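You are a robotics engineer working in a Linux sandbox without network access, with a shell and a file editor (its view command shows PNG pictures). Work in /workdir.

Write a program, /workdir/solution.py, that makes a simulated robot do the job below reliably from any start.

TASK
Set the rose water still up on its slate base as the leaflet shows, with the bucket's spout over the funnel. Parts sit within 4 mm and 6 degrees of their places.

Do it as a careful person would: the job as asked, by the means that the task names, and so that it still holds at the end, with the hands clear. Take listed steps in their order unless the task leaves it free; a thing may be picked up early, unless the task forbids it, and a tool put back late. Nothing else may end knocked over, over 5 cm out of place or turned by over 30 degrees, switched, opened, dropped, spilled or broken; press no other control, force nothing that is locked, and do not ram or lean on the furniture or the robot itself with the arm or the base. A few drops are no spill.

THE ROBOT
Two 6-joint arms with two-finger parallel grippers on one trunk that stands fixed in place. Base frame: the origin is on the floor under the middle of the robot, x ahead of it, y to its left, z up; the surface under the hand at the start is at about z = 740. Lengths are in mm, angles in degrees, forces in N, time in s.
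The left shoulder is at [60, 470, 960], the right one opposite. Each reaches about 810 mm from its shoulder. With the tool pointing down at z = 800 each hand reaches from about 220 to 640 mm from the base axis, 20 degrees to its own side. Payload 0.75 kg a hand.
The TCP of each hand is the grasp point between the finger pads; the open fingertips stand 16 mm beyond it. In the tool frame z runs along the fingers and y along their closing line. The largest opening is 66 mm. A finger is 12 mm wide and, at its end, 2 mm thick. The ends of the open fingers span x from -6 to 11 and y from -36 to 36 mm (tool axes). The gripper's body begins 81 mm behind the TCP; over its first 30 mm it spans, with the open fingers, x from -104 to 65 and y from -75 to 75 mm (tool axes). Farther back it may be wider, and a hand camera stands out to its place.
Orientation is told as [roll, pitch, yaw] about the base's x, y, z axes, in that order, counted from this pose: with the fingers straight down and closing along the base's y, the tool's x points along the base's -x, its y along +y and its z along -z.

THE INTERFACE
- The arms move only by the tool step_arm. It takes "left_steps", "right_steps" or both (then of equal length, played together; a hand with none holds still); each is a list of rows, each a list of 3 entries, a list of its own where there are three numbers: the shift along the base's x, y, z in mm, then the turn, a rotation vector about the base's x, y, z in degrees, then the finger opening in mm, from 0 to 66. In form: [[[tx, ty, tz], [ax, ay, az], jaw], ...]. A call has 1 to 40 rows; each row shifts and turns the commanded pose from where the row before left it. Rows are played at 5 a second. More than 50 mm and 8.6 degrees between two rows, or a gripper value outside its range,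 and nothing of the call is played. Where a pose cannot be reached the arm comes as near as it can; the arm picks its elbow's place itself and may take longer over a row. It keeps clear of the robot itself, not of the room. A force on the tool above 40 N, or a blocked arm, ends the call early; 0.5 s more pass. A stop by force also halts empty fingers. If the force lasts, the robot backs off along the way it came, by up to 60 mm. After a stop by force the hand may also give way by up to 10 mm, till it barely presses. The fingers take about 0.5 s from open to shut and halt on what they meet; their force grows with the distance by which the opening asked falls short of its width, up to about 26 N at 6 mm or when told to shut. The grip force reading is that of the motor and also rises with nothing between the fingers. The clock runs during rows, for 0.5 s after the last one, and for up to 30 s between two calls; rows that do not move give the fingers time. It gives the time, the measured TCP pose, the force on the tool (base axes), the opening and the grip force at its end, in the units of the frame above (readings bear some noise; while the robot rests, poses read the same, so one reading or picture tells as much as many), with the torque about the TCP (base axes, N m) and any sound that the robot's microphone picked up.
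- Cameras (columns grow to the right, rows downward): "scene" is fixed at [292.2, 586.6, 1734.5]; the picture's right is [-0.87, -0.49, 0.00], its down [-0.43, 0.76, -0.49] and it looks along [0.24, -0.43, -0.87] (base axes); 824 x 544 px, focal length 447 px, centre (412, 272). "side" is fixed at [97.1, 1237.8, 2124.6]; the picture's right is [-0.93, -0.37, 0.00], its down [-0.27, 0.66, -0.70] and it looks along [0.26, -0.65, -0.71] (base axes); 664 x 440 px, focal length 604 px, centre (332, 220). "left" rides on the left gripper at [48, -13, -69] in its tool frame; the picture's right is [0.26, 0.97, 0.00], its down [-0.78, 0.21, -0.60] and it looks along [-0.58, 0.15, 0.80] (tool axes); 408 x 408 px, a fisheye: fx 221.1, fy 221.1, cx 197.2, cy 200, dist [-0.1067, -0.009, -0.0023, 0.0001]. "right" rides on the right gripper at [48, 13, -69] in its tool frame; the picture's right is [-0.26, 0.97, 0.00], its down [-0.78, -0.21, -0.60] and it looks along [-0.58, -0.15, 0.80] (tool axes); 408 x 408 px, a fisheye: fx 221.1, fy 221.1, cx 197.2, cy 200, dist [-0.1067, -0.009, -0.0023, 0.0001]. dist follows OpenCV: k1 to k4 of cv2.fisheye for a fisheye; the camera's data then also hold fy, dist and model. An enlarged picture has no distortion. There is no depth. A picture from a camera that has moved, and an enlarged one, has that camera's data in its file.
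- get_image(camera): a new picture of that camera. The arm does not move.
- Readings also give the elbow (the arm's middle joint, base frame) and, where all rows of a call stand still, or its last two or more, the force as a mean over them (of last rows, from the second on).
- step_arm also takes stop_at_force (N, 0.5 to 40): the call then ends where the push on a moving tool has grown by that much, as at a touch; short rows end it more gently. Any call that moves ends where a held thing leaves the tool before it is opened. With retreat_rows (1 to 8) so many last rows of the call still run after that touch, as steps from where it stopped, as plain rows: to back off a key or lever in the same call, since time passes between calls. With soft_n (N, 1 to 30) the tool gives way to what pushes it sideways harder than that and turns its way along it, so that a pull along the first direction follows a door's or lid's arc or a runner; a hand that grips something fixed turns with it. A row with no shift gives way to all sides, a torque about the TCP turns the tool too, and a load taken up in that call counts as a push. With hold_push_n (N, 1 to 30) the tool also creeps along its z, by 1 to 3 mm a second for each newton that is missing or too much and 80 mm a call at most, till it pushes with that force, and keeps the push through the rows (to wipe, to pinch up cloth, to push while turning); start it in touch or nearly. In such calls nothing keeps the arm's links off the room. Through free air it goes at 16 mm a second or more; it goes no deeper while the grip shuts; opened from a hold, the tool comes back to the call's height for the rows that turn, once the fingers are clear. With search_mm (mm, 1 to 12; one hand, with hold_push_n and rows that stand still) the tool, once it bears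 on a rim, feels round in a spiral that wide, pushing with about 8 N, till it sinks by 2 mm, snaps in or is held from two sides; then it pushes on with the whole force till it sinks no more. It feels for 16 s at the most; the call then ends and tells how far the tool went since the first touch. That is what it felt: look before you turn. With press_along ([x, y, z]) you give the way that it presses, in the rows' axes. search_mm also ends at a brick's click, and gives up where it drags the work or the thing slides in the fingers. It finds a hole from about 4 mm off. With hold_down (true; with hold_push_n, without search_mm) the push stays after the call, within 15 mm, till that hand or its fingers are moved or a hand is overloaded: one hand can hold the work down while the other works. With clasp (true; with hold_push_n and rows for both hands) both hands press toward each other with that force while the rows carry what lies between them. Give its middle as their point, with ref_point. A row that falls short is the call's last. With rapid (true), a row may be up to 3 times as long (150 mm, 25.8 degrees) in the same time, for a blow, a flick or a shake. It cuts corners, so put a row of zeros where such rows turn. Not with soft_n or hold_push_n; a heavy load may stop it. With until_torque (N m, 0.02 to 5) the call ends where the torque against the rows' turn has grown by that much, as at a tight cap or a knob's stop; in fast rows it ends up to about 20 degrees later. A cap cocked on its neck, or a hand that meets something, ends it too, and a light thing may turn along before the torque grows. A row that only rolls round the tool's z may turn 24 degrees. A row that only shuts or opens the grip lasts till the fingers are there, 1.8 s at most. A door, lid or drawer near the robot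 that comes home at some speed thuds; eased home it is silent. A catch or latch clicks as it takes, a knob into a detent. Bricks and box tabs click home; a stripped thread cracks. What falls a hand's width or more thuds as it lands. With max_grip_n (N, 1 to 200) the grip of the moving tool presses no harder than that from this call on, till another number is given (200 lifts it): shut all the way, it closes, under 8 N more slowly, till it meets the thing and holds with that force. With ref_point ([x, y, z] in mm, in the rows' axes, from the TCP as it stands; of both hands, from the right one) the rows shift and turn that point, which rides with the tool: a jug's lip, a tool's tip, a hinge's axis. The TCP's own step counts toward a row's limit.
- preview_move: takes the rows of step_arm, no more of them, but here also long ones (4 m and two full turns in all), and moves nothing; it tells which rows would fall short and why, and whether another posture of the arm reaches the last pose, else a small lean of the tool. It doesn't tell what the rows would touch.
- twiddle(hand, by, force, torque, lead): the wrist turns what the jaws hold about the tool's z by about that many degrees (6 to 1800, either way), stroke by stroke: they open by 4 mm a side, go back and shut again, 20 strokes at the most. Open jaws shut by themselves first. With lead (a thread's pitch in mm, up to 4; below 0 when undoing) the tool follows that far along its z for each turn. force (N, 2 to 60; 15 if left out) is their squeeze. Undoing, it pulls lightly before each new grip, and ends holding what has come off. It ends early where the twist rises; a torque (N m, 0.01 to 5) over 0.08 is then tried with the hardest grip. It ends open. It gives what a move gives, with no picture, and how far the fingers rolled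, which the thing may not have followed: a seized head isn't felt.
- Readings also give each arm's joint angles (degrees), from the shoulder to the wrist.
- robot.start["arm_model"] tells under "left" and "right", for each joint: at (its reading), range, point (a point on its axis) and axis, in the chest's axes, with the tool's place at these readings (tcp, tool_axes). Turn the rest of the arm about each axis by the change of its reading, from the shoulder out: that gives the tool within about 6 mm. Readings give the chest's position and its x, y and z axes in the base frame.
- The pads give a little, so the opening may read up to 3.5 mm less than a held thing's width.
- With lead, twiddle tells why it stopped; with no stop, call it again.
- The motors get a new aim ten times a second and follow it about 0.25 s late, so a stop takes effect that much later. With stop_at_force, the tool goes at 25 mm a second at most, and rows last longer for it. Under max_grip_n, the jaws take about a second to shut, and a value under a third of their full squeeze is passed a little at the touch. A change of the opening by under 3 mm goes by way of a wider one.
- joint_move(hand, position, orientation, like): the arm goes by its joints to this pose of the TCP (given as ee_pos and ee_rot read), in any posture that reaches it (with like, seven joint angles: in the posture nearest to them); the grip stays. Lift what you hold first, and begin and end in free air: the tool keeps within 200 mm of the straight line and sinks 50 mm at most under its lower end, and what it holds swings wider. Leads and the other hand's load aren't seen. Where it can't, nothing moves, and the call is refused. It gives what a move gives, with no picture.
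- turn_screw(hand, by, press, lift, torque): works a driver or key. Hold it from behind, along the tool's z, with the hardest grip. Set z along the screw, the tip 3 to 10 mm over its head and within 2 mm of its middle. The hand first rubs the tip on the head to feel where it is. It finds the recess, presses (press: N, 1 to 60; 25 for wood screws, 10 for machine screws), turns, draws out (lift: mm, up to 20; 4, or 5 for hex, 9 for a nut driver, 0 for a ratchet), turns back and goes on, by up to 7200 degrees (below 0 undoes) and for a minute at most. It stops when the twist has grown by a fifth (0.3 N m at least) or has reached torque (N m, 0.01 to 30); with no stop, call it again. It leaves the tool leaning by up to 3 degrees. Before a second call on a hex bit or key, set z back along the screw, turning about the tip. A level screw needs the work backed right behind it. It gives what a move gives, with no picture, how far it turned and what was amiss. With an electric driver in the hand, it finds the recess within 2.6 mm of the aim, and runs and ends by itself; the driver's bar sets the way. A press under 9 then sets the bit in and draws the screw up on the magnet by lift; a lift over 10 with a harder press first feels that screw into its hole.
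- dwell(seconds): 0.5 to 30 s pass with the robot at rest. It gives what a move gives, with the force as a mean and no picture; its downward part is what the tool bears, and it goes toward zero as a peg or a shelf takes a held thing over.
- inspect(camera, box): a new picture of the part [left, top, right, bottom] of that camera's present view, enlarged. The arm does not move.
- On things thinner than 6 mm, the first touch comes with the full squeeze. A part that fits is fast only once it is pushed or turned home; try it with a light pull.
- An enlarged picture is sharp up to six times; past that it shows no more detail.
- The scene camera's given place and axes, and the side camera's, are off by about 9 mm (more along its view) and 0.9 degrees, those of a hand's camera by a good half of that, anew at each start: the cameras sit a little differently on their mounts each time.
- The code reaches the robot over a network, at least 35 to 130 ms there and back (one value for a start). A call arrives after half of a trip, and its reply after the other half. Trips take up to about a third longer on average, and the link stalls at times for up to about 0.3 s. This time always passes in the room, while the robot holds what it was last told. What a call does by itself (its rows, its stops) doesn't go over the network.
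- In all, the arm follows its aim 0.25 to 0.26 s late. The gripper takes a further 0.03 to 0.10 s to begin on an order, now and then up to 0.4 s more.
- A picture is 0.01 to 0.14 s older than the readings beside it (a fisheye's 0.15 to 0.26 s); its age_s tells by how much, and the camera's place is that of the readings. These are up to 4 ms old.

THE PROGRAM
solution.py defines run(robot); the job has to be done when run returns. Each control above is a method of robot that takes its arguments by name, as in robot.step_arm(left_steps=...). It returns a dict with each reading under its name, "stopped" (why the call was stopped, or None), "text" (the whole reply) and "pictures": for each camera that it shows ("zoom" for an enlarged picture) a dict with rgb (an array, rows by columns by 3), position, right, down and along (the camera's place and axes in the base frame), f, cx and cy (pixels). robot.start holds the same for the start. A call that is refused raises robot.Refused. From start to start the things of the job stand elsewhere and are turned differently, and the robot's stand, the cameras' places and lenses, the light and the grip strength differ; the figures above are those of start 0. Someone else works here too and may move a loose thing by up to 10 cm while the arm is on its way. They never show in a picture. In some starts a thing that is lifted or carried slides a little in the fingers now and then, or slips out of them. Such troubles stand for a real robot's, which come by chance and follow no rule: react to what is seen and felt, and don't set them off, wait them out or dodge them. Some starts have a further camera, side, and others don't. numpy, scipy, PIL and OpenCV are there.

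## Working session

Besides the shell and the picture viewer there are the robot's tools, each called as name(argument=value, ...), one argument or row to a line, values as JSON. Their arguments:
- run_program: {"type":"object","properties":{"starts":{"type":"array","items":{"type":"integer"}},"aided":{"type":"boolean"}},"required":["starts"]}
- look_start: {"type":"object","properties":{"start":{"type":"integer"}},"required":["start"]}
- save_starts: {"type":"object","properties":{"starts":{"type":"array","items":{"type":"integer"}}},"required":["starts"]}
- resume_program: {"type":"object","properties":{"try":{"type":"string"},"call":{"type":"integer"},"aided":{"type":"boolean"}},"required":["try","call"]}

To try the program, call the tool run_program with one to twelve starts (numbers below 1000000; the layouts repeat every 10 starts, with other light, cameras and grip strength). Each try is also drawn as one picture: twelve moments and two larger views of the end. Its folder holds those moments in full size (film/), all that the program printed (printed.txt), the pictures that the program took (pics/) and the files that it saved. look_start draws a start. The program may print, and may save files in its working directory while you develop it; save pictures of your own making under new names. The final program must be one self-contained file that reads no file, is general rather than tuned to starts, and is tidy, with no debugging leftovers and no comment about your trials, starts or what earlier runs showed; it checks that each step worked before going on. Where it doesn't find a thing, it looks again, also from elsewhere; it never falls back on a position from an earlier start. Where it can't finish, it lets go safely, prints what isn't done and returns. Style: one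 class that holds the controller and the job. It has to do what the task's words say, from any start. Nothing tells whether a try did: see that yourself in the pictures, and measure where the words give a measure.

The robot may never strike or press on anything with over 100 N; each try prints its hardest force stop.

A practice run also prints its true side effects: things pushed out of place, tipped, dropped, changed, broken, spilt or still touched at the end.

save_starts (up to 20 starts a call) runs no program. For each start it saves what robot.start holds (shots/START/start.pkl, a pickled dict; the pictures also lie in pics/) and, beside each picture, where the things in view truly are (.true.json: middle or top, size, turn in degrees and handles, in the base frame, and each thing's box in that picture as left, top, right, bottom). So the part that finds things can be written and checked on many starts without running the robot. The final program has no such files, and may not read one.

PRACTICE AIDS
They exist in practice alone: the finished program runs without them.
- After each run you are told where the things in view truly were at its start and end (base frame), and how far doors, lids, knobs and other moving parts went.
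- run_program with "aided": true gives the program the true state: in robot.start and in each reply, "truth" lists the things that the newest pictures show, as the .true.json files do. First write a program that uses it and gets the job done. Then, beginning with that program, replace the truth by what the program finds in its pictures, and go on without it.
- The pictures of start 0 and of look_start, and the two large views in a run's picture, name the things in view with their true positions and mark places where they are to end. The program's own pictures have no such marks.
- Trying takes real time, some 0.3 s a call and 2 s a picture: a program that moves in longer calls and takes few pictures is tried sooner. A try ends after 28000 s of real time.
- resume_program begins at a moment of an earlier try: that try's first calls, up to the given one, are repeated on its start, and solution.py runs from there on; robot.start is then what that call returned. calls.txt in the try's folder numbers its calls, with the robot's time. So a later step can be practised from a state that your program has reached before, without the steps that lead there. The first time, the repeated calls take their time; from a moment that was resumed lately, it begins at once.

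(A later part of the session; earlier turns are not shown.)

```bash
cd /workdir; cat src/f_plan.py
```

```text
# -------------------------------------------------------------------- planning

FAR = 30.0                                          # gaps wider than this count as free air
LIFT, BACK, HOVER = 32.0, 45.0, 25.0                # straight ways: off the table, along the fingers, over a socket
STRIDE = np.array([500, 500, 400, 120, 200, 80])    # what a radian of each joint counts as in a way's length
PLATFORM_EDGE, PLATFORM_TOP, ROOM_SIDE = 200, 850, 780


class Grip:
    """A way to pinch a thing: the hand's poses in the thing's frame, one for each side it may come from.

    The fingertips go `beyond` the site and lean by `tilt` from its axis. A `tight` grip is for
    cramped or far places: it opens less, comes in more from above and makes do with less room.
    """

    def __init__(self, kind, number, beyond, tilt, tight):
        self.site, self.width = kind.grips[number]
        self.tilt, self.opening = tilt, min(OPEN, round(self.width + (12 if tight else 16)))
        self.rise, self.least = (2.0, -1.0) if tight else (0.0, 0.0)
        self.tools = self.site @ SPINS @ frame(turn(-EY * tilt) @ DOWN) @ shift((-2.7, 0, beyond - 16))
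        self.cost = 1.2 * number + .3 * (8 - beyond) + 3 * tight
        self.free = np.full(AZIMUTHS, True) if tight else np.arange(AZIMUTHS) % 2 == 0
        for opening, back, gap in [(self.width + 3, 0, .2)] + [(self.opening, back, 2) for back in (0, 10, 25)]:
            balls, tools = hand_balls(opening, 0), self.backed(self.tools[:AZIMUTHS if kind.keyed else 1], back)
            centres = balls[:, :3] @ tools[:, :3, :3].transpose(0, 2, 1) + tools[:, None, :3, 3]
            gaps = kind.shape.distance(centres.reshape(-1, 3)).reshape(len(tools), -1) - balls[:, 3]
            self.free &= (gaps[:, :FINGER_BALLS].min(1) > gap) & (gaps[:, FINGER_BALLS:].min(1) > 5)

    def backed(self, tools, distance):
        """Hand poses drawn back along the way in."""
        tools = tools.copy()
        tools[..., :3, 3] += distance * unit(self.rise * EZ - tools[..., :3, 2])
        return tools


@lru_cache(None)
def grips_for(kind, tight):
    """All ways to pinch a kind of thing; a slender one lying flat leaves room for the fingers' very ends alone."""
    grips = []
    for tilt in np.array(range(-135, 136, 5) if tight else range(-180, 180, 15)) * DEG:
        depths = [8, 4] + [max(2.5 - 5 * abs(np.cos(tilt)), 0)] * int(kind.slender and abs(np.cos(tilt)) < .8)
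        grips += [Grip(kind, number, beyond, tilt, tight) for number in range(len(kind.grips)) for beyond in depths]
    return [grip for grip in grips if grip.free.any()]


class Planner:
    """Chooses grips, places and ways that keep clear of all that the scene holds."""

    def __init__(self, scene):
        self.scene, self.floor = scene, TABLE + 180
        self.chance, self.eyes, self.open = np.random.default_rng(0), [], set()

    def gaps(self, centres, radii, but):
        """How far each ball is from the nearest thing, up to FAR."""
        x, y, z = centres.transpose(2, 0, 1)
        floor = np.where(x > PLATFORM_EDGE, self.floor, TABLE)
        gaps = np.min([z - floor, np.maximum(x - PLATFORM_EDGE, z - PLATFORM_TOP), ROOM_SIDE - np.abs(y)], 0)
        gaps, radii = np.minimum(gaps - radii, FAR), np.broadcast_to(radii, gaps.shape)
        for thing in self.scene.known(but):
            near = np.nonzero(norm(centres - thing.centre) - radii < thing.shape.radius + FAR)
            points = apply(inverse(thing.pose), centres[near])
            close = norm(np.maximum(np.abs(points - thing.shape.centre) - thing.shape.half, 0)) - radii[near] < FAR
            if close.any():
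                near, doubt = tuple(index[close] for index in near), 2 * max(0, thing.kind.rough - 1)
                gaps[near] = np.minimum(gaps[near], thing.shape.distance(points[close]) - radii[near] - doubt)
        return gaps

    def out_of_the_way(self, places):
        """Which places on the table lie under or behind the leaflet, or too far from both shoulders."""
        leaflet = self.scene.things["leaflet"]
        far = np.min([norm((places - arm.shoulder[:3, 3])[:, :2]) for arm in self.scene.arms], 0) > 780
        x, y, _ = apply(inverse(leaflet.pose), places).T
        return far | (leaflet.known & (np.abs(x) < leaflet.shape.half[0] + 20) & (y > 0))

    def room(self, arm, joints, opening, but=()):
        """For each posture, by how much the arm is farther from things and from itself than it must be."""
        centres, radii = arm.balls(joints, opening)
        margins = np.r_[np.full(FINGER_BALLS, 2.0), np.full(len(radii) - FINGER_BALLS - ARM_BALLS, 7), [15] * ARM_BALLS]
        hand, own = slice(FINGER_BALLS - 6, -ARM_BALLS - 3), slice(1 - ARM_BALLS, None)
        apart = norm(centres[:, hand, None] - centres[:, None, own]) - radii[hand, None] - radii[own]
        return np.where(apart.min((1, 2)) > -6, self.gaps(centres, radii + margins, but).min(1), -FAR)

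    def rate(self, arm, tools, grip, thing, lift, leeway=0.0):
        """How well the hand can come to each pose, and lift the thing from it; -inf if it cannot."""
        joints, least = arm.solve(tools), grip.least - leeway
        left, scores = np.flatnonzero(in_range(joints, -leeway * DEG)), np.full(len(tools), -np.inf)
        room, spare = np.full(len(tools), 6.0), np.full(len(tools), 14.0)
        for poses in (tools, grip.backed(tools, BACK), shift(EZ * lift) @ tools, grip.backed(tools, BACK / 2)):
            if len(left):
                postures = arm.solve(poses[left])
                spare[left] = np.minimum(spare[left], np.minimum(postures - LOWEST, HIGHEST - postures).min(1) / DEG)
                keep = (spare[left] > 3 + 3 * grip.least - leeway) & (np.abs(postures - joints[left]).max(1) < 40 * DEG)
                left, postures = left[keep], postures[keep]
            if len(left):
                room[left] = np.minimum(room[left], self.room(arm, postures, grip.opening, [thing]))
                left = left[room[left] > least]
        scores[left] = room[left] + .35 * spare[left] - np.abs(joints[left]) @ [0, 0, 0, 1, 0, .5]
        return scores

    def rate_grips(self, grips, thing, pose, lift, wanted=True):
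        """The same for each arm, grip and side, on the thing at a pose; also gives the hand's poses."""
        if not thing.kind.keyed:
            pose = pose @ frame(turn(EZ * np.arctan2(pose[2, 1], pose[2, 0])))
        tools, scores = pose @ np.array([grip.tools for grip in grips]), np.full((2, len(grips), AZIMUTHS), -np.inf)
        for opening, grip in {grip.opening: grip for grip in grips}.items():
            alike = np.array([one.free & (one.opening == opening) for one in grips])
            for arm, own, some in zip(self.scene.arms, scores, np.broadcast_to(wanted & alike, scores.shape)):
                if some.any():
                    own[some] = self.rate(arm, tools[some], grip, thing, lift)
        weight = cross(apply(pose, thing.shape.centre) - apply(pose, np.array([one.site[:3, 3] for one in grips])), EZ)
        return scores - .12 * np.abs(np.sum(weight[:, None] * tools[..., :3, 1], -1)), tools

    def rate_goal(self, grips, thing, goal, lift, wanted=True):
        """How well each arm, grip and side serves to put the thing at the goal, turned as it may be."""
        if thing.kind.keyed:
            return np.max([self.rate_grips(grips, thing, goal @ spin, lift, wanted)[0] for spin in thing.kind.turns], 0)
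        rows = np.any(np.atleast_3d(wanted), 2, keepdims=True)
        return self.rate_grips(grips, thing, goal, lift, rows)[0].max(2, keepdims=True)

    def choose_grip(self, grips, thing, pose, ends):
        """The best (score, arm, grip, hand pose) to take the thing from a pose, given each grip's worth at the end."""
        scores, tools = self.rate_grips(grips, thing, pose, LIFT, np.isfinite(ends))
        slant = np.abs(np.array([grip.tools for grip in grips])[..., 2, 0] + .45)
        scores += ends - [[grip.cost] for grip in grips] - slant
        for tool in thing.tried:
            scores -= 3 * (np.sum(tools[..., :3, :3] * tool[:3, :3], (2, 3)) > 2.75)
        arm, row, side = best = np.unravel_index(np.argmax(scores), scores.shape)
        return (scores[best], self.scene.arms[arm], grips[row], tools[row, side]) if np.isfinite(scores[best]) else None

    def choose_turn(self, arm, goal, lift):
        """How the goal is best turned about its axis for the thing as it now lies in the hand, or None."""
        thing = arm.held
        tools = goal @ thing.kind.turns @ inverse(thing.local)
        scores = self.rate(arm, tools, arm.grip, thing, lift, 2) - .002 * norm(STRIDE * (arm.solve(tools) - arm.joints))
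        return thing.kind.turns[np.argmax(scores)] if np.isfinite(scores.max()) else None

    @staticmethod
    def attitudes(thing):
        """How a thing may be put down on its way: upright, or as it now lies, or from upside down on its side."""
        lying = [] if thing.pose[2, 2] > .9 else [thing.pose] if thing.pose[2, 2] > -.75 else thing.kind.rests(1)[:1]
        return [np.eye(3)] + [pose[:3, :3] for pose in lying]

    def free_spots(self, thing, rotation=np.eye(3)):
        """Poses for the thing in an attitude on free table or board, the roomiest first."""
        kind, places = thing.kind, grid_of(range(350, 661, 20), range(-480, 481, 20), TABLE)
        spins = SPINS[::6] if rotation[2, 2] < 1 else SPINS[:AZIMUTHS // kind.fold:6] if kind.keyed else SPINS[:1]
        rest = frame(rotation, np.r_[-rotation[:2] @ kind.core.centre, -np.min(kind.shape.point @ rotation[2])])
        places[:, 2] = self.scene.ground(places)
        others = np.vstack([apply(other.pose, other.kind.skin)[:, :2] for other in self.scene.known([thing])])
        free = cdist(places[:, :2], others).min(1) - kind.core.half[:2].max()
        free[places[:, 2] > TABLE + BOARD] = 0
        worth = np.minimum(free, 50) - .15 * norm(places[:, :2] - [450, 0])
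        for _ in range(14):
            best = np.argmax(np.where(free > 10, worth, -np.inf))
            if free[best] > 10:
                free[norm(places - places[best]) < 55] = 0
                for spot in shift(places[best]) @ spins @ rest:
                    if cdist(apply(spot, kind.skin)[:, :2], others).min() > 10:
                        yield spot

    def stopovers(self, thing, grips, rotation):
        """Free spots that the thing can be taken to, each with the best grip for that."""
        usable = np.isfinite(self.rate_grips(grips, thing, thing.pose, LIFT)[0])
        for spot in self.free_spots(thing, rotation) if usable.any() else ():
            first = self.choose_grip(grips, thing, thing.pose, self.rate_goal(grips, thing, spot, HOVER, usable))
            if first:
                yield spot, first

    def plan(self, thing):
        """(arm, grip, hand pose, stopover): how to take the thing to its seat, or else to a stopover, or None.

        Where no stopover leads straight to the seat, it is the one that offers most grips from the thing's top.
        """
        kind, seat, options, found = thing.kind, self.scene.seat(thing), [], []
        for tight in (False, True):
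            grips = grips_for(kind, tight)
            options.append((grips, self.rate_goal(grips, thing, seat, kind.depth + HOVER)))
            direct = self.choose_grip(grips, thing, thing.pose, options[-1][1])
            if direct:
                return *direct[1:], None
        ways, usual = [option for option in options if np.isfinite(option[1]).any()], options[0][0]
        for rotation in self.attitudes(thing) if ways else ():
            for grips, _ in options:
                for spot, first in islice(self.stopovers(thing, grips, rotation), 16):
                    onward = self.choose_grip(ways[0][0], thing, spot, ways[0][1])
                    if onward:
                        worth = onward[0] - .3 * len(found)
                    else:
                        counts = np.isfinite(self.rate_grips(usual, thing, spot, LIFT)[0]).sum((0, 2))
                        worth = np.sqrt(counts @ [max(0, np.cos(grip.tilt)) for grip in usual])
                    found.append((bool(onward), worth + first[0], *first[1:], spot))
                    if sum(one[0] for one in found) >= 4:
                        break
                if any(one[0] for one in found):
                    return max(found, key=lambda one: one[:2])[2:]
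        return max(found, key=lambda one: one[1])[2:] if found else None

    def is_open(self, thing, moves, plenty=1):
        """Whether grips enough will reach a thing when its turn comes, if some parts are moved to other poses."""
        with self.scene.foreseen(thing, moves):
            return any(np.isfinite(self.rate_grips(grips_for(thing.kind, tight), thing, thing.pose, LIFT)[0]).sum()
                       >= plenty * enough for tight, enough in ((False, 2), (True, 20)))

    def set_aside(self, part, thing):
        """The move that takes a part to a spot where the thing, which may be that part, will be open; or None."""
        for rotation in self.attitudes(part):
            for tight in (False, True):
                for spot, first in islice(self.stopovers(part, grips_for(part.kind, tight), rotation), 8):
                    if self.is_open(thing, {part: spot}, 3 if part is thing else .5):
                        return part, *first[1:], spot
        return None

    def next_move(self, thing):
        """(part, arm, grip, hand pose, stopover) for what is to be moved now that it is the thing's turn, or None.

        That is the thing itself, unless a later part would be walled in by the still, or one stands in its way.
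        """
        later = [part for part in self.scene.parts_after(thing) if part.known and not part.seated]
        for part in [part for part in later if part not in self.open]:
            if self.is_open(part, {}):
                self.open.add(part)
            elif move := self.set_aside(part, part):
                return move
        if plan := self.plan(thing):
            return thing, *plan
        for part in later if not self.is_open(thing, {}, .5) else ():
            if norm(part.centre - thing.centre) < 250 and self.is_open(thing, {part: shift(-1000 * EZ)}, .5):
                if move := self.set_aside(part, thing):
                    return move
        return None

    def way_room(self, arm, joints, opening):
        """The room on a way: for the arm, for what it holds, and from the other arm."""
        room, (centres, radii) = self.room(arm, joints, opening, [arm.held]), arm.balls(joints, opening)
        centres, radii = centres[:, FINGER_BALLS - 12:], radii[FINGER_BALLS - 12:]
        if arm.held:
            tools, points = arm.true_links(joints)[2], apply(arm.held.local, thin_out(arm.held.kind.skin, 16))
            load = points @ tools[:, :3, :3].transpose(0, 2, 1) + tools[:, None, :3, 3]
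            room = np.minimum(room, self.gaps(load, 8.0, [arm.held]).min(1))
            centres, radii = np.concatenate([centres, load], 1), np.r_[radii, np.full(len(points), 8)]
        other = self.scene.other(arm)
        theirs, sizes = other.balls(other.joints[None], OPEN)
        apart = (cdist(centres.reshape(-1, 3), theirs[0]) - sizes).min(1).reshape(len(joints), -1) - radii
        return np.minimum(room, apart.min(1) - 25)

    def route(self, arm, goal, opening, berth, tipping):
        """Postures that lead the arm to a posture by straight joint moves, or None.

        The way keeps a berth where its ends allow, and tips what is held by no more than `tipping` beyond them.
        """
        ends = np.array([arm.joints, goal])
        tools, slack = arm.true_links(ends)[2], self.way_room(arm, ends, opening) - 1
        whole = twist_between(*tools, tools[0, :3, 3])
        poses = [shift(EZ * lift) @ nudge(tools[0], share * whole, tools[0, :3, 3]) @ shift(-EZ * back)
                 for share in (0, .33, .67, 1) for lift, back in ((0, 50), (50, 0), (60, 60), (130, 0), (210, 0))]
        random = ends[0] + self.chance.uniform(-.1, 1.1, (60, 1)) * (ends[1] - ends[0]) \
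            + self.chance.normal((0, -.35, 0, 0, .2, 0), (.2, .2, .25, .2, .3, .3), (60, 6))
        nodes = np.vstack([arm.solve(np.array(poses)), random])
        nodes = nodes[in_range(nodes)]
        nodes = np.vstack([ends, nodes[self.way_room(arm, nodes, opening) > berth]])

        def lean(joints):
            return np.arccos(np.clip(arm.true_links(joints)[2][:, 2, :3] @ arm.held.local[:3, 2], -1, 1))

        def is_free(a, b):
            joints = np.linspace(nodes[a], nodes[b], int(lengths[a, b] / 14) + 3)
            need = np.minimum(np.min(slack + .008 * berth * cdist(joints * STRIDE, ends * STRIDE), 1), berth)
            return np.all(self.way_room(arm, joints, opening) > need) and not (
                arm.held and lean(joints).max() > lean(ends).max() + tipping)

        lengths, proven = cdist(nodes * STRIDE, nodes * STRIDE) + 30, set()
        for _ in range(300):
            before, path = dijkstra(lengths, indices=0, return_predecessors=True)[1], [1]
            while path[0] > 0:
                path.insert(0, before[path[0]])
            if path[0] < 0:
                break
            for a, b in zip(path, path[1:]):
                if (a, b) not in proven and not is_free(a, b):
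                    lengths[a, b] = lengths[b, a] = 0
                    break
                proven.add((a, b))
            else:
                return nodes[path]
        return None

    def viewpoint(self, arm, points, distance, but=()):
        """A posture from which the hand's camera sees the points clearly and unlike before, or None."""
        scene, target = self.scene, points.mean(0)
        window = unit(np.array([-.3, .07 * arm.side, .95]))
        angles = self.chance.uniform((-180, 5, -100), (180, 60, 100), (600, 3)) * DEG * [1, -1, 1]
        turns = about("ZYZ", angles) @ DOWN @ swing(window, EZ)
        sights = turns @ window
        eyes = target - distance * self.chance.uniform(.85, 1.4, (len(sights), 1)) * sights
        joints = arm.solve(frames(turns, eyes - turns @ arm.camera.local[:3, 3]))
        worth = -.001 * norm(STRIDE * (joints - arm.joints)) - .3 * np.abs(joints[:, 3]) - .005 * norm(eyes - target)
        for eye in self.eyes[-8:]:
            worth -= 2 * np.exp(-norm(eyes - eye) / (.4 * distance))
        usable = np.flatnonzero(in_range(joints, 5 * DEG))
        usable = usable[self.room(arm, joints[usable], OPEN) > 15] if len(usable) else usable
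        usable, points = usable[np.argsort(-worth[usable])[:12]], points[::1 + len(points) // 40]
        if not len(usable):
            return None
        hidden = [scene.screen(eye, but, arms=[scene.other(arm)])(points).mean() for eye in eyes[usable]]
        best = usable[np.argmax(worth[usable] - 4 * np.array(hidden))]
        self.eyes.append(eyes[best])
        return joints[best]

    def rest_posture(self, arm):
        """The folded posture that hides least of the table from the fixed cameras."""
        scene, places = self.scene, grid_of(range(320, 720, 50), range(-550, 551, 50), TABLE + 30)
        postures = np.array([[waist * arm.side, -28, 122, 0, 72, 0] for waist in (-78, -45, 0, 30)]) * DEG

        def hiding(posture):
            covers = [arm.balls(posture[None], OPEN)]
            return sum(behind_balls(scene.cameras[name].pose[:3, 3], covers, places).mean() * weight
                       for name, weight in zip(scene.fixed, (1, .5)))
        return min(postures, key=hiding)
```

run_program(
  starts=[90,91,92,93,94,95,96,97,98,99],
)

```text
start 90: the program ran to its end; ended at 785 s after 440 calls; force stops 0; side effects: none; picture: runs/019_start90/film.png
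truly, at the start (base frame, mm): slate still base middle [510.0, -20.0, 757.0], turned -90.0 degrees; spirit burner middle [366.0, 314.0, 761.0], turned 114.0 degrees; brass wick holder middle [391.0, 88.0, 753.0], turned 150.0 degrees; black pot stand middle [506.0, 487.0, 768.0], turned 179.0 degrees; copper pot middle [527.0, 209.0, 788.0], turned -71.0 degrees; sieve plate middle [625.0, 261.0, 760.0], turned -4.0 degrees; copper column middle [446.0, 367.0, 785.0], turned -76.0 degrees; rose petal basket middle [604.0, 353.0, 778.0], turned 134.0 degrees; onion dome middle [635.0, 62.0, 771.0], turned -4.0 degrees; rose water bottle middle [579.0, -359.0, 795.0], turned 155.0 degrees; drip funnel middle [618.0, -244.0, 770.0], turned -120.0 degrees; wooden pillar middle [616.0, -510.0, 808.0], turned -138.0 degrees; cooling bucket middle [498.0, -234.0, 790.0], turned 25.0 degrees; cooling coil middle [678.0, -70.0, 786.0], turned 141.0 degrees; arched steam pipe middle [472.0, -403.0, 773.0], turned 102.0 degrees; boiler parts board middle [471.0, 294.0, 748.0], turned -90.0 degrees
truly, at the end (base frame, mm): slate still base middle [510.0, -20.0, 757.0], turned -90.0 degrees; spirit burner middle [510.0, 72.0, 770.0], turned 94.0 degrees; brass wick holder middle [510.0, 72.0, 784.0], turned 161.0 degrees; black pot stand middle [510.0, 72.0, 786.0], turned 143.0 degrees; copper pot middle [510.0, 72.0, 841.0], turned -86.0 degrees; sieve plate middle [510.0, 72.0, 877.0], turned -25.0 degrees; copper column middle [510.0, 72.0, 904.0], turned -101.0 degrees; rose petal basket middle [510.0, 71.0, 923.0], turned 105.0 degrees; onion dome middle [511.0, 72.0, 959.0], turned 31.0 degrees; rose water bottle middle [510.0, -120.0, 804.0], turned -178.0 degrees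; drip funnel middle [510.0, -120.0, 851.0], turned -105.0 degrees; wooden pillar middle [510.0, -48.0, 826.0], turned -97.0 degrees; cooling bucket middle [510.0, -71.0, 924.0], turned -88.0 degrees; cooling coil middle [510.0, -48.0, 943.0], turned 140.0 degrees; arched steam pipe middle [511.0, 12.0, 1002.0], turned -90.0 degrees
survey 251s cpu 39 []
The still is set up.
end 1776s cpu 218 calls 440 seated 14

start 91: the program ran to its end; ended at 1128 s after 605 calls; force stops 0; side effects: none; picture: runs/019_start91/film.png
truly, at the start (base frame, mm): slate still base middle [653.0, -107.0, 757.0], turned -6.0 degrees; spirit burner middle [505.0, 17.0, 752.0], turned 65.0 degrees; brass wick holder middle [355.0, 283.0, 762.0], turned 48.0 degrees; black pot stand middle [362.0, 435.0, 768.0], turned 126.0 degrees; copper pot middle [388.0, 2.0, 779.0], turned -19.0 degrees; sieve plate middle [453.0, 230.0, 762.0], turned -90.0 degrees; copper column middle [498.0, 460.0, 766.0], turned -1.0 degrees; rose petal basket middle [622.0, 62.0, 769.0], turned -111.0 degrees; onion dome middle [690.0, 349.0, 764.0], turned 112.0 degrees; rose water bottle middle [410.0, -359.0, 795.0], turned 128.0 degrees; drip funnel middle [703.0, -313.0, 761.0], turned 69.0 degrees; wooden pillar middle [772.0, -396.0, 808.0], turned -139.0 degrees; cooling bucket middle [522.0, -327.0, 790.0], turned -21.0 degrees; cooling coil middle [317.0, -374.0, 786.0], turned 104.0 degrees; arched steam pipe middle [417.0, -492.0, 768.0], turned 129.0 degrees; boiler parts board middle [490.0, 245.0, 748.0], turned -90.0 degrees
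truly, at the end (base frame, mm): slate still base middle [653.0, -108.0, 757.0], turned -6.0 degrees; spirit burner middle [563.0, -98.0, 770.0], turned 53.0 degrees; brass wick holder middle [563.0, -98.0, 784.0], turned 163.0 degrees; black pot stand middle [562.0, -99.0, 786.0], turned -43.0 degrees; copper pot middle [562.0, -99.0, 841.0], turned -42.0 degrees; sieve plate middle [563.0, -99.0, 877.0], turned 142.0 degrees; copper column middle [562.0, -99.0, 904.0], turned -168.0 degrees; rose petal basket middle [563.0, -100.0, 923.0], turned -132.0 degrees; onion dome middle [562.0, -100.0, 959.0], turned 83.0 degrees; rose water bottle middle [753.0, -118.0, 804.0], turned 26.0 degrees; drip funnel middle [753.0, -117.0, 851.0], turned 64.0 degrees; wooden pillar middle [681.0, -111.0, 826.0], turned -48.0 degrees; cooling bucket middle [704.0, -114.0, 924.0], turned -8.0 degrees; cooling coil middle [682.0, -111.0, 943.0], turned 32.0 degrees; arched steam pipe middle [621.0, -106.0, 1002.0], turned -5.0 degrees
survey 366s cpu 56 ['column [ 2.5 -6.   3. ] t96/90']
a place is beyond the left arm's reach
The still is set up.
end 2455s cpu 256 calls 605 seated 14

start 92: the program ran to its end; ended at 964 s after 513 calls; force stops 0; side effects: none; picture: runs/019_start92/film.png
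truly, at the start (base frame, mm): slate still base middle [537.0, -17.0, 757.0], turned 85.0 degrees; spirit burner middle [355.0, -149.0, 752.0], turned 59.0 degrees; brass wick holder middle [607.0, 277.0, 753.0], turned -34.0 degrees; black pot stand middle [284.0, 412.0, 773.0], turned 30.0 degrees; copper pot middle [425.0, 230.0, 788.0], turned -90.0 degrees; sieve plate middle [306.0, 120.0, 753.0], turned -49.0 degrees; copper column middle [581.0, 459.0, 776.0], turned 148.0 degrees; rose petal basket middle [379.0, 436.0, 774.0], turned -164.0 degrees; onion dome middle [639.0, 208.0, 769.0], turned -76.0 degrees; rose water bottle middle [433.0, -340.0, 795.0], turned 12.0 degrees; drip funnel middle [304.0, -291.0, 770.0], turned -115.0 degrees; wooden pillar middle [579.0, -393.0, 817.0], turned 150.0 degrees; cooling bucket middle [313.0, -529.0, 764.0], turned -172.0 degrees; cooling coil middle [567.0, -511.0, 786.0], turned 112.0 degrees; arched steam pipe middle [367.0, -2.0, 764.0], turned -144.0 degrees; cooler parts board middle [444.0, -323.0, 752.0], turned -90.0 degrees
truly, at the end (base frame, mm): slate still base middle [537.0, -17.0, 757.0], turned 85.0 degrees; spirit burner middle [528.0, -108.0, 770.0], turned 53.0 degrees; brass wick holder middle [528.0, -108.0, 784.0], turned -116.0 degrees; black pot stand middle [528.0, -109.0, 786.0], turned 160.0 degrees; copper pot middle [528.0, -110.0, 841.0], turned 165.0 degrees; sieve plate middle [529.0, -109.0, 877.0], turned -84.0 degrees; copper column middle [529.0, -110.0, 904.0], turned 30.0 degrees; rose petal basket middle [530.0, -110.0, 923.0], turned 28.0 degrees; onion dome middle [530.0, -109.0, 959.0], turned -62.0 degrees; rose water bottle middle [547.0, 83.0, 804.0],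 turned -81.0 degrees; drip funnel middle [547.0, 83.0, 851.0], turned 67.0 degrees; wooden pillar middle [540.0, 11.0, 826.0], turned 55.0 degrees; cooling bucket middle [542.0, 34.0, 924.0], turned 83.0 degrees; cooling coil middle [540.0, 11.0, 943.0], turned 91.0 degrees; arched steam pipe middle [535.0, -49.0, 1002.0], turned -95.0 degrees
survey 423s cpu 76 []
The still is set up.
end 2106s cpu 243 calls 513 seated 14

start 93: the program ran to its end; ended at 849 s after 455 calls; force stops 0; side effects: none; picture: runs/019_start93/film.png
truly, at the start (base frame, mm): slate still base middle [514.0, -120.0, 757.0], turned -89.0 degrees; spirit burner middle [399.0, -165.0, 752.0], turned 167.0 degrees; brass wick holder middle [432.0, 212.0, 762.0], turned -114.0 degrees; black pot stand middle [400.0, 340.0, 775.0], turned -112.0 degrees; copper pot middle [450.0, 109.0, 788.0], turned -94.0 degrees; sieve plate middle [382.0, -42.0, 753.0], turned -56.0 degrees; copper column middle [547.0, 419.0, 766.0], turned 177.0 degrees; rose petal basket middle [584.0, 157.0, 778.0], turned 80.0 degrees; onion dome middle [492.0, 208.0, 780.0], turned -5.0 degrees; rose water bottle middle [743.0, -533.0, 786.0], turned -180.0 degrees; drip funnel middle [354.0, -345.0, 770.0], turned -73.0 degrees; wooden pillar middle [593.0, -629.0, 764.0], turned -7.0 degrees; cooling bucket middle [419.0, -542.0, 792.0], turned 141.0 degrees; cooling coil middle [375.0, -243.0, 786.0], turned 157.0 degrees; arched steam pipe middle [733.0, -263.0, 764.0], turned -130.0 degrees; cooler parts board middle [479.0, -437.0, 752.0], turned -88.0 degrees
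truly, at the end (base frame, mm): slate still base middle [514.0, -120.0, 757.0], turned -89.0 degrees; spirit burner middle [512.0, -28.0, 770.0], turned 178.0 degrees; brass wick holder middle [512.0, -28.0, 784.0], turned 171.0 degrees; black pot stand middle [512.0, -29.0, 786.0], turned 83.0 degrees; copper pot middle [512.0, -30.0, 841.0], turned -97.0 degrees; sieve plate middle [513.0, -30.0, 877.0], turned -56.0 degrees; copper column middle [513.0, -30.0, 904.0], turned 3.0 degrees; rose petal basket middle [514.0, -30.0, 923.0], turned 15.0 degrees; onion dome middle [513.0, -29.0, 959.0], turned -112.0 degrees; rose water bottle middle [515.0, -220.0, 804.0], turned -56.0 degrees; drip funnel middle [516.0, -220.0, 851.0], turned -66.0 degrees; wooden pillar middle [514.0, -148.0, 826.0], turned -23.0 degrees; cooling bucket middle [514.0, -171.0, 924.0], turned -88.0 degrees; cooling coil middle [514.0, -148.0, 943.0], turned 153.0 degrees; arched steam pipe middle [514.0, -88.0, 1002.0], turned -90.0 degrees
survey 325s cpu 48 ['funnel [ 5.1 -3.5  0.8] t8/0']
The still is set up.
end 1892s cpu 217 calls 455 seated 14

start 94: the program ran to its end; ended at 397 s after 119 calls; force stops 0; side effects: none; picture: runs/019_start94/film.png
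truly, at the start (base frame, mm): slate still base middle [510.0, -70.0, 757.0], turned -90.0 degrees; spirit burner middle [663.0, -89.0, 752.0], turned -23.0 degrees; brass wick holder middle [428.0, 112.0, 753.0], turned -100.0 degrees; black pot stand middle [331.0, 305.0, 774.0], turned -36.0 degrees; copper pot middle [504.0, 261.0, 788.0], turned 27.0 degrees; sieve plate middle [383.0, 60.0, 753.0], turned -9.0 degrees; copper column middle [493.0, 365.0, 785.0], turned 81.0 degrees; rose petal basket middle [376.0, 459.0, 769.0], turned -95.0 degrees; onion dome middle [617.0, 267.0, 780.0], turned -41.0 degrees; rose water bottle middle [453.0, -265.0, 795.0], turned -62.0 degrees; drip funnel middle [471.0, -381.0, 770.0], turned -116.0 degrees; wooden pillar middle [624.0, -596.0, 764.0], turned -1.0 degrees; cooling bucket middle [712.0, -288.0, 764.0], turned 70.0 degrees; cooling coil middle [349.0, -34.0, 786.0], turned 91.0 degrees; arched steam pipe middle [406.0, -108.0, 764.0], turned -98.0 degrees; boiler parts board middle [490.0, 245.0, 748.0], turned -90.0 degrees
truly, at the end (base frame, mm): slate still base middle [510.0, -70.0, 757.0], turned -90.0 degrees; spirit burner middle [663.0, -89.0, 752.0], turned -23.0 degrees; brass wick holder middle [428.0, 112.0, 753.0], turned -100.0 degrees; black pot stand middle [331.0, 305.0, 774.0], turned -36.0 degrees; copper pot middle [504.0, 261.0, 788.0], turned 27.0 degrees; sieve plate middle [383.0, 60.0, 753.0], turned -9.0 degrees; copper column middle [493.0, 365.0, 785.0], turned 81.0 degrees; rose petal basket middle [376.0, 459.0, 769.0], turned -95.0 degrees; onion dome middle [617.0, 267.0, 780.0], turned -41.0 degrees; rose water bottle middle [453.0, -265.0, 795.0], turned -62.0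 degrees; drip funnel middle [471.0, -381.0, 770.0], turned -116.0 degrees; wooden pillar middle [624.0, -596.0, 764.0], turned -1.0 degrees; cooling bucket middle [712.0, -288.0, 764.0], turned 70.0 degrees; cooling coil middle [349.0, -34.0, 786.0], turned 91.0 degrees; arched steam pipe middle [406.0, -108.0, 764.0], turned -98.0 degrees; boiler parts board middle [490.0, 245.0, 748.0], turned -90.0 degrees
survey 344s cpu 53 []
no grip takes the burner to its place
no grip takes the burner to its place
no grip takes the burner to its place
no grip takes the burner to its place
no grip takes the burner to its place
no grip takes the burner to its place
no grip takes the burner to its place
no grip takes the burner to its place
no grip takes the burner to its place
Not in place: burner, wick holder, stand, pot, sieve, column, basket, dome, bottle, funnel, pillar, bucket, coil, pipe
end 847s cpu 165 calls 119 seated 0

start 95: the program ran to its end; ended at 1063 s after 602 calls; force stops 0; side effects: none; picture: runs/019_start95/film.png
truly, at the start (base frame, mm): slate still base middle [450.0, -104.0, 757.0], turned 4.0 degrees; spirit burner middle [343.0, 241.0, 761.0], turned 29.0 degrees; brass wick holder middle [351.0, 362.0, 748.0], turned -68.0 degrees; black pot stand middle [560.0, 151.0, 777.0], turned -65.0 degrees; copper pot middle [425.0, 130.0, 788.0], turned -90.0 degrees; sieve plate middle [477.0, 277.0, 762.0], turned 0.0 degrees; copper column middle [415.0, 427.0, 776.0], turned 115.0 degrees; rose petal basket middle [369.0, 20.0, 769.0], turned -63.0 degrees; onion dome middle [517.0, 34.0, 771.0], turned -6.0 degrees; rose water bottle middle [523.0, -502.0, 795.0], turned 60.0 degrees; drip funnel middle [624.0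, -633.0, 761.0], turned 39.0 degrees; wooden pillar middle [370.0, -642.0, 808.0], turned 123.0 degrees; cooling bucket middle [338.0, -424.0, 790.0], turned 54.0 degrees; cooling coil middle [472.0, -245.0, 786.0], turned 121.0 degrees; arched steam pipe middle [329.0, -243.0, 764.0], turned -39.0 degrees; cooler parts board middle [440.0, -435.0, 752.0], turned -90.0 degrees
truly, at the end (base frame, mm): slate still base middle [450.0, -104.0, 757.0], turned 4.0 degrees; spirit burner middle [358.0, -110.0, 770.0], turned 137.0 degrees; brass wick holder middle [358.0, -110.0, 784.0], turned 89.0 degrees; black pot stand middle [358.0, -109.0, 786.0], turned -102.0 degrees; copper pot middle [358.0, -109.0, 841.0], turned -101.0 degrees; sieve plate middle [357.0, -109.0, 877.0], turned 87.0 degrees; copper column middle [358.0, -109.0, 904.0], turned -168.0 degrees; rose petal basket middle [359.0, -109.0, 923.0], turned -65.0 degrees; onion dome middle [358.0, -109.0, 959.0], turned -14.0 degrees; rose water bottle middle [550.0, -97.0, 804.0], turned 92.0 degrees; drip funnel middle [550.0, -97.0, 851.0], turned 93.0 degrees; wooden pillar middle [478.0, -102.0, 826.0], turned -157.0 degrees; cooling bucket middle [502.0, -101.0, 924.0], turned 2.0 degrees; cooling coil middle [479.0, -103.0, 943.0], turned -59.0 degrees; arched steam pipe middle [419.0, -106.0, 1002.0], turned 3.0 degrees; cooler parts board middle [440.0, -435.0, 752.0], turned -90.0 degrees
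survey 397s cpu 73 []
the right arm stopped in row 9 (right hand): the held thing left the tool; the commanded pose is now the measured one
the coil does not go in
The still is set up.
end 2455s cpu 275 calls 602 seated 14

start 96: the program ran to its end; ended at 1203 s after 642 calls; force stops 0; side effects: none; picture: runs/019_start96/film.png
truly, at the start (base frame, mm): slate still base middle [583.0, -78.0, 757.0], turned 173.0 degrees; spirit burner middle [555.0, 208.0, 761.0], turned 158.0 degrees; brass wick holder middle [310.0, 66.0, 753.0], turned 124.0 degrees; black pot stand middle [479.0, 487.0, 768.0], turned 60.0 degrees; copper pot middle [524.0, 353.0, 788.0], turned -73.0 degrees; sieve plate middle [307.0, 482.0, 753.0], turned 29.0 degrees; copper column middle [503.0, 52.0, 776.0], turned -11.0 degrees; rose petal basket middle [329.0, 335.0, 778.0], turned 13.0 degrees; onion dome middle [580.0, 61.0, 771.0], turned -3.0 degrees; rose water bottle middle [333.0, -113.0, 786.0], turned -47.0 degrees; drip funnel middle [306.0, -458.0, 753.0], turned 108.0 degrees; wooden pillar middle [637.0, -265.0, 808.0], turned -57.0 degrees; cooling bucket middle [443.0, -217.0, 790.0], turned -2.0 degrees; cooling coil middle [665.0, -375.0, 786.0], turned 80.0 degrees; arched steam pipe middle [318.0, -317.0, 768.0], turned -37.0 degrees; boiler parts board middle [440.0, 295.0, 748.0], turned -90.0 degrees
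truly, at the end (base frame, mm): slate still base middle [583.0, -78.0, 757.0], turned 173.0 degrees; spirit burner middle [675.0, -89.0, 770.0], turned 141.0 degrees; brass wick holder middle [676.0, -89.0, 784.0], turned 30.0 degrees; black pot stand middle [674.0, -90.0, 786.0], turned 31.0 degrees; copper pot middle [675.0, -89.0, 841.0], turned -122.0 degrees; sieve plate middle [675.0, -88.0, 877.0], turned -15.0 degrees; copper column middle [674.0, -89.0, 904.0], turned -22.0 degrees; rose petal basket middle [675.0, -89.0, 923.0], turned 3.0 degrees; onion dome middle [674.0, -89.0, 959.0], turned -20.0 degrees; rose water bottle middle [484.0, -65.0, 804.0], turned -56.0 degrees; drip funnel middle [484.0, -65.0, 851.0], turned 0.0 degrees; wooden pillar middle [555.0, -75.0, 826.0], turned -34.0 degrees; cooling bucket middle [532.0, -72.0, 924.0], turned 172.0 degrees; cooling coil middle [556.0, -76.0, 943.0], turned 164.0 degrees; arched steam pipe middle [615.0, -82.0, 1002.0], turned 174.0 degrees; boiler parts board middle [440.0, 295.0, 748.0], turned -90.0 degrees
survey 267s cpu 40 []
the basket is not where it was
The still is set up.
end 2579s cpu 290 calls 642 seated 14

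start 97: the program ran to its end; ended at 1887 s after 709 calls; force stops 0; side effects: still bucket is still touched; picture: runs/019_start97/film.png
truly, at the start (base frame, mm): slate still base middle [488.0, -5.0, 757.0], turned -13.0 degrees; spirit burner middle [467.0, 375.0, 761.0], turned -5.0 degrees; brass wick holder middle [495.0, 448.0, 753.0], turned -69.0 degrees; black pot stand middle [594.0, 282.0, 777.0], turned 71.0 degrees; copper pot middle [443.0, 167.0, 788.0], turned -177.0 degrees; sieve plate middle [536.0, 151.0, 762.0], turned -137.0 degrees; copper column middle [615.0, 170.0, 785.0], turned 100.0 degrees; rose petal basket middle [518.0, 300.0, 778.0], turned -87.0 degrees; onion dome middle [621.0, 479.0, 771.0], turned -113.0 degrees; rose water bottle middle [316.0, -286.0, 786.0], turned -86.0 degrees; drip funnel middle [368.0, -160.0, 761.0], turned -83.0 degrees; wooden pillar middle [692.0, -175.0, 808.0], turned -167.0 degrees; cooling bucket middle [605.0, -435.0, 790.0], turned -169.0 degrees; cooling coil middle [490.0, -165.0, 786.0], turned 118.0 degrees; arched steam pipe middle [420.0, -275.0, 768.0], turned 98.0 degrees; cooler parts board middle [494.0, -352.0, 752.0], turned -91.0 degrees
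truly, at the end (base frame, mm): slate still base middle [488.0, -5.0, 757.0], turned -13.0 degrees; spirit burner middle [398.0, 16.0, 770.0], turned -40.0 degrees; brass wick holder middle [398.0, 15.0, 784.0], turned -124.0 degrees; black pot stand middle [399.0, 15.0, 786.0], turned 24.0 degrees; copper pot middle [399.0, 15.0, 841.0], turned 161.0 degrees; sieve plate middle [399.0, 14.0, 877.0], turned -151.0 degrees; copper column middle [399.0, 14.0, 904.0], turned 79.0 degrees; rose petal basket middle [400.0, 14.0, 923.0], turned -120.0 degrees; onion dome middle [399.0, 14.0, 959.0], turned -170.0 degrees; rose water bottle middle [586.0, -27.0, 804.0], turned 114.0 degrees; drip funnel middle [585.0, -27.0, 851.0], turned -75.0 degrees; wooden pillar middle [516.0, -11.0, 826.0], turned -121.0 degrees; cooling bucket middle [134.0, -218.0, 874.0], turned 20.0 degrees; cooling coil middle [451.0, -140.0, 786.0], turned 136.0 degrees; arched steam pipe middle [420.0, -275.0, 768.0], turned 98.0 degrees
survey 383s cpu 63 []
the place for the coil is not where it was
the bucket was not found
the fingers did not close squarely on the pillar
the bucket was not found
the bucket was not found
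Traceback (most recent call last):
  File "solution.py", line 2146, in run
    self.assemble()
    ~~~~~~~~~~~~~^^
  File "solution.py", line 2133, in assemble
    self.install(todo[0])
    ~~~~~~~~~~~~^^^^^^^^^
  File "solution.py", line 2248, in install
    if t.name == CONF.get('stop') or time.time() - T0 > CONF.get('limit', 1e9): raise KeyError('dev stop')
                                                                                ^^^^^^^^^^^^^^^^^^^^^^^^^^
KeyError: 'dev stop'
end 3720s cpu 690 calls 709 seated 11

start 98: the program ran to its end; ended at 1161 s after 606 calls; force stops 0; side effects: none; picture: runs/019_start98/film.png
truly, at the start (base frame, mm): slate still base middle [641.0, 129.0, 757.0], turned -1.0 degrees; spirit burner middle [358.0, 401.0, 761.0], turned -105.0 degrees; brass wick holder middle [671.0, 393.0, 753.0], turned 1.0 degrees; black pot stand middle [328.0, 523.0, 774.0], turned -117.0 degrees; copper pot middle [318.0, 292.0, 782.0], turned 0.0 degrees; sieve plate middle [392.0, 189.0, 753.0], turned 133.0 degrees; copper column middle [476.0, 417.0, 785.0], turned -18.0 degrees; rose petal basket middle [490.0, 266.0, 769.0], turned -169.0 degrees; onion dome middle [464.0, 576.0, 780.0], turned -156.0 degrees; rose water bottle middle [478.0, -393.0, 786.0], turned -13.0 degrees; drip funnel middle [501.0, -271.0, 770.0], turned -156.0 degrees; wooden pillar middle [702.0, -389.0, 808.0], turned 33.0 degrees; cooling bucket middle [616.0, -105.0, 790.0], turned 51.0 degrees; cooling coil middle [634.0, 10.0, 786.0], turned -145.0 degrees; arched steam pipe middle [411.0, -133.0, 773.0], turned -23.0 degrees; cooler parts board middle [473.0, -174.0, 752.0], turned -90.0 degrees
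truly, at the end (base frame, mm): slate still base middle [641.0, 129.0, 757.0], turned -1.0 degrees; spirit burner middle [550.0, 130.0, 770.0], turned -1.0 degrees; brass wick holder middle [549.0, 130.0, 784.0], turned -29.0 degrees; black pot stand middle [550.0, 131.0, 786.0], turned 142.0 degrees; copper pot middle [550.0, 131.0, 841.0], turned -47.0 degrees; sieve plate middle [551.0, 130.0, 877.0], turned 131.0 degrees; copper column middle [550.0, 130.0, 904.0], turned -51.0 degrees; rose petal basket middle [551.0, 130.0, 923.0], turned -151.0 degrees; onion dome middle [550.0, 131.0, 959.0], turned -60.0 degrees; rose water bottle middle [741.0, 127.0, 804.0], turned -11.0 degrees; drip funnel middle [740.0, 126.0, 851.0], turned -38.0 degrees; wooden pillar middle [669.0, 128.0, 826.0], turned -16.0 degrees; cooling bucket middle [692.0, 128.0, 924.0], turned 0.0 degrees; cooling coil middle [670.0, 127.0, 943.0], turned -143.0 degrees; arched steam pipe middle [610.0, 129.0, 1002.0], turned -2.0 degrees
survey 303s cpu 45 []
the pot is not where it was
The still is set up.
end 2501s cpu 280 calls 606 seated 14

start 99: the program ran to its end; ended at 839 s after 496 calls; force stops 0; side effects: none; picture: runs/019_start99/film.png
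truly, at the start (base frame, mm): slate still base middle [460.0, -20.0, 757.0], turned -90.0 degrees; spirit burner middle [299.0, 0.0, 752.0], turned -125.0 degrees; brass wick holder middle [289.0, 480.0, 753.0], turned 126.0 degrees; black pot stand middle [355.0, 416.0, 777.0], turned -115.0 degrees; copper pot middle [626.0, -25.0, 779.0], turned -74.0 degrees; sieve plate middle [519.0, 433.0, 759.0], turned 156.0 degrees; copper column middle [590.0, 113.0, 776.0], turned -43.0 degrees; rose petal basket middle [534.0, 271.0, 778.0], turned -40.0 degrees; onion dome middle [341.0, 98.0, 771.0], turned 73.0 degrees; rose water bottle middle [638.0, -128.0, 786.0], turned 100.0 degrees; drip funnel middle [291.0, -484.0, 761.0], turned 19.0 degrees; wooden pillar middle [427.0, -514.0, 808.0], turned -14.0 degrees; cooling bucket middle [546.0, -295.0, 790.0], turned 73.0 degrees; cooling coil middle [331.0, -125.0, 786.0], turned -10.0 degrees; arched steam pipe middle [330.0, -335.0, 768.0], turned 19.0 degrees; boiler parts board middle [440.0, 295.0, 748.0], turned -90.0 degrees
truly, at the end (base frame, mm): slate still base middle [460.0, -20.0, 757.0], turned -90.0 degrees; spirit burner middle [460.0, 72.0, 770.0], turned -108.0 degrees; brass wick holder middle [459.0, 72.0, 784.0], turned 75.0 degrees; black pot stand middle [460.0, 72.0, 786.0], turned -149.0 degrees; copper pot middle [461.0, 73.0, 841.0], turned -66.0 degrees; sieve plate middle [461.0, 73.0, 877.0], turned 101.0 degrees; copper column middle [461.0, 73.0, 904.0], turned -29.0 degrees; rose petal basket middle [461.0, 72.0, 923.0], turned -67.0 degrees; onion dome middle [460.0, 73.0, 959.0], turned 117.0 degrees; rose water bottle middle [638.0, -128.0, 786.0], turned 100.0 degrees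; drip funnel middle [291.0, -484.0, 761.0], turned 19.0 degrees; wooden pillar middle [427.0, -514.0, 808.0], turned -14.0 degrees; cooling bucket middle [546.0, -295.0, 790.0], turned 73.0 degrees; cooling coil middle [331.0, -125.0, 786.0], turned -10.0 degrees; arched steam pipe middle [330.0, -335.0, 768.0], turned 19.0 degrees; boiler parts board middle [440.0, 295.0, 748.0], turned -90.0 degrees
survey 312s cpu 44 ['funnel [3.6 7.3 0.9] t14/0']
the basket is not where it was
the dome is not where it was
Not in place: dome, bottle, funnel, pillar, bucket, coil, pipe
end 1968s cpu 224 calls 496 seated 7
```

```bash
cd /workdir; cat dev/lg.sh dev/ev.sh; grep -n '>>\|planned' runs/019_start94/log.txt | cut -c1-170 | tail -50
```

```text
#!/bin/bash
# lg.sh run from to  (patterns)
sed -n "/$2/,/${3:-ZZZZ}/p" /workdir/runs/$1/log.txt | sed 's/  */ /g; s/\[ /[/g; s/ \]/]/g; s/ rows / r/; s/<run_path>.Trouble: //; s/^ *\([0-9]*\)\/ *[0-9]*/\1/' | cut -c1-${W:-200}
#!/bin/bash
# ev.sh run from to [n]
grep ">>" /workdir/runs/$1/log.txt | sed -n "/CHECKPOINT $2/,/CHECKPOINT $3/p" | sed 's/^[^>]*>> //; s/wanted /w/; s/ aside / a/; s/ height / h/; s/ lean / l/; s/ seen \[True, True\(, True\)\?\]//; s/ seen//; s/  */ /g; s/True/T/g; s/None/?/g; s/False/F/g' | head -${4:-100} | tr '\n' ';' | cut -c1-${W:-2600}; echo
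16: 110/ 24 >> found pipe L0 [ 394.5 -120.2  766. ] tilt 0 q0.84 -> True 0.87
18: 114/ 24 >> found coil L0 [335.8 -43.7 786.8] tilt 0 q0.79 -> True 0.64
20: 118/ 25 >> found basket L0 [359.8 450.  769.2] tilt 0 q0.80 -> True 0.67
22: 122/ 25 >> found pot L0 [490.3 252.5 788. ] tilt 0 q0.68 -> True 0.68
24: 126/ 25 >> found dome L0 [603.9 258.4 780.2] tilt 1 q0.74 -> True 0.73
26: 130/ 26 >> found funnel L0 [ 460.8 -392.   770.5] tilt 1 q0.77 -> True 0.81
28: 134/ 26 >> found sieve L0 [369.2  51.1 753.5] tilt 0 q0.75 -> True 0.73
30: 138/ 27 >> found stand L0 [315.  297.2 774.2] tilt 15 q0.65 -> True 0.63
32: 143/ 27 >> found bottle L0 [ 442.  -275.   794.9] tilt 0 q0.62 -> True 0.70
34: 147/ 28 >> found column L0 [477.2 359.6 785. ] tilt 0 q0.73 -> True 0.71
36: 152/ 28 >> found burner L0 [651.9 -95.9 752. ] tilt 0 q0.62 -> True 0.74
38: 156/ 28 >> found wick holder L0 [415.5  95.9 759.8] tilt 3 q0.52 -> True 0.64
40: 221/ 41 >> found bucket L1 [ 701.5 -297.2  766.1] tilt 91 q0.62 -> True 0.57
42: 226/ 42 >> found pillar L1 [ 616.  -605.9  764.2] tilt 88 q0.73 -> True 0.74
86: 344/ 53 >> CHECKPOINT burner call 48
88: 383/ 74 planned burner NOTHING
93: 416/ 75 >> TROUBLE no grip takes the burner to its place
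97: 432/ 76 >> STILL 
98: 432/ 76 >> CHECKPOINT burner2 call 56
100: 452/ 87 planned burner NOTHING
104: 474/ 87 >> TROUBLE no grip takes the burner to its place
108: 489/ 88 >> STILL 
109: 489/ 88 >> CHECKPOINT burner3 call 63
111: 505/ 97 planned burner NOTHING
115: 533/ 99 >> TROUBLE no grip takes the burner to its place
119: 551/100 >> STILL 
120: 551/100 >> CHECKPOINT burner4 call 70
122: 567/108 planned burner NOTHING
126: 585/109 >> TROUBLE no grip takes the burner to its place
130: 599/109 >> STILL 
131: 599/109 >> CHECKPOINT burner5 call 77
133: 614/118 planned burner NOTHING
138: 634/119 >> TROUBLE no grip takes the burner to its place
143: 651/120 >> STILL 
144: 651/120 >> CHECKPOINT burner6 call 86
146: 670/130 planned burner NOTHING
151: 693/132 >> TROUBLE no grip takes the burner to its place
156: 709/134 >> STILL 
157: 709/134 >> CHECKPOINT burner7 call 95
159: 723/142 planned burner NOTHING
163: 739/142 >> TROUBLE no grip takes the burner to its place
168: 753/143 >> STILL 
169: 753/143 >> CHECKPOINT burner8 call 103
171: 771/153 planned burner NOTHING
175: 787/153 >> TROUBLE no grip takes the burner to its place
179: 798/154 >> STILL 
180: 798/154 >> CHECKPOINT burner9 call 110
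182: 814/164 planned burner NOTHING
187: 834/164 >> TROUBLE no grip takes the burner to its place
192: 847/165 >> STILL 
```

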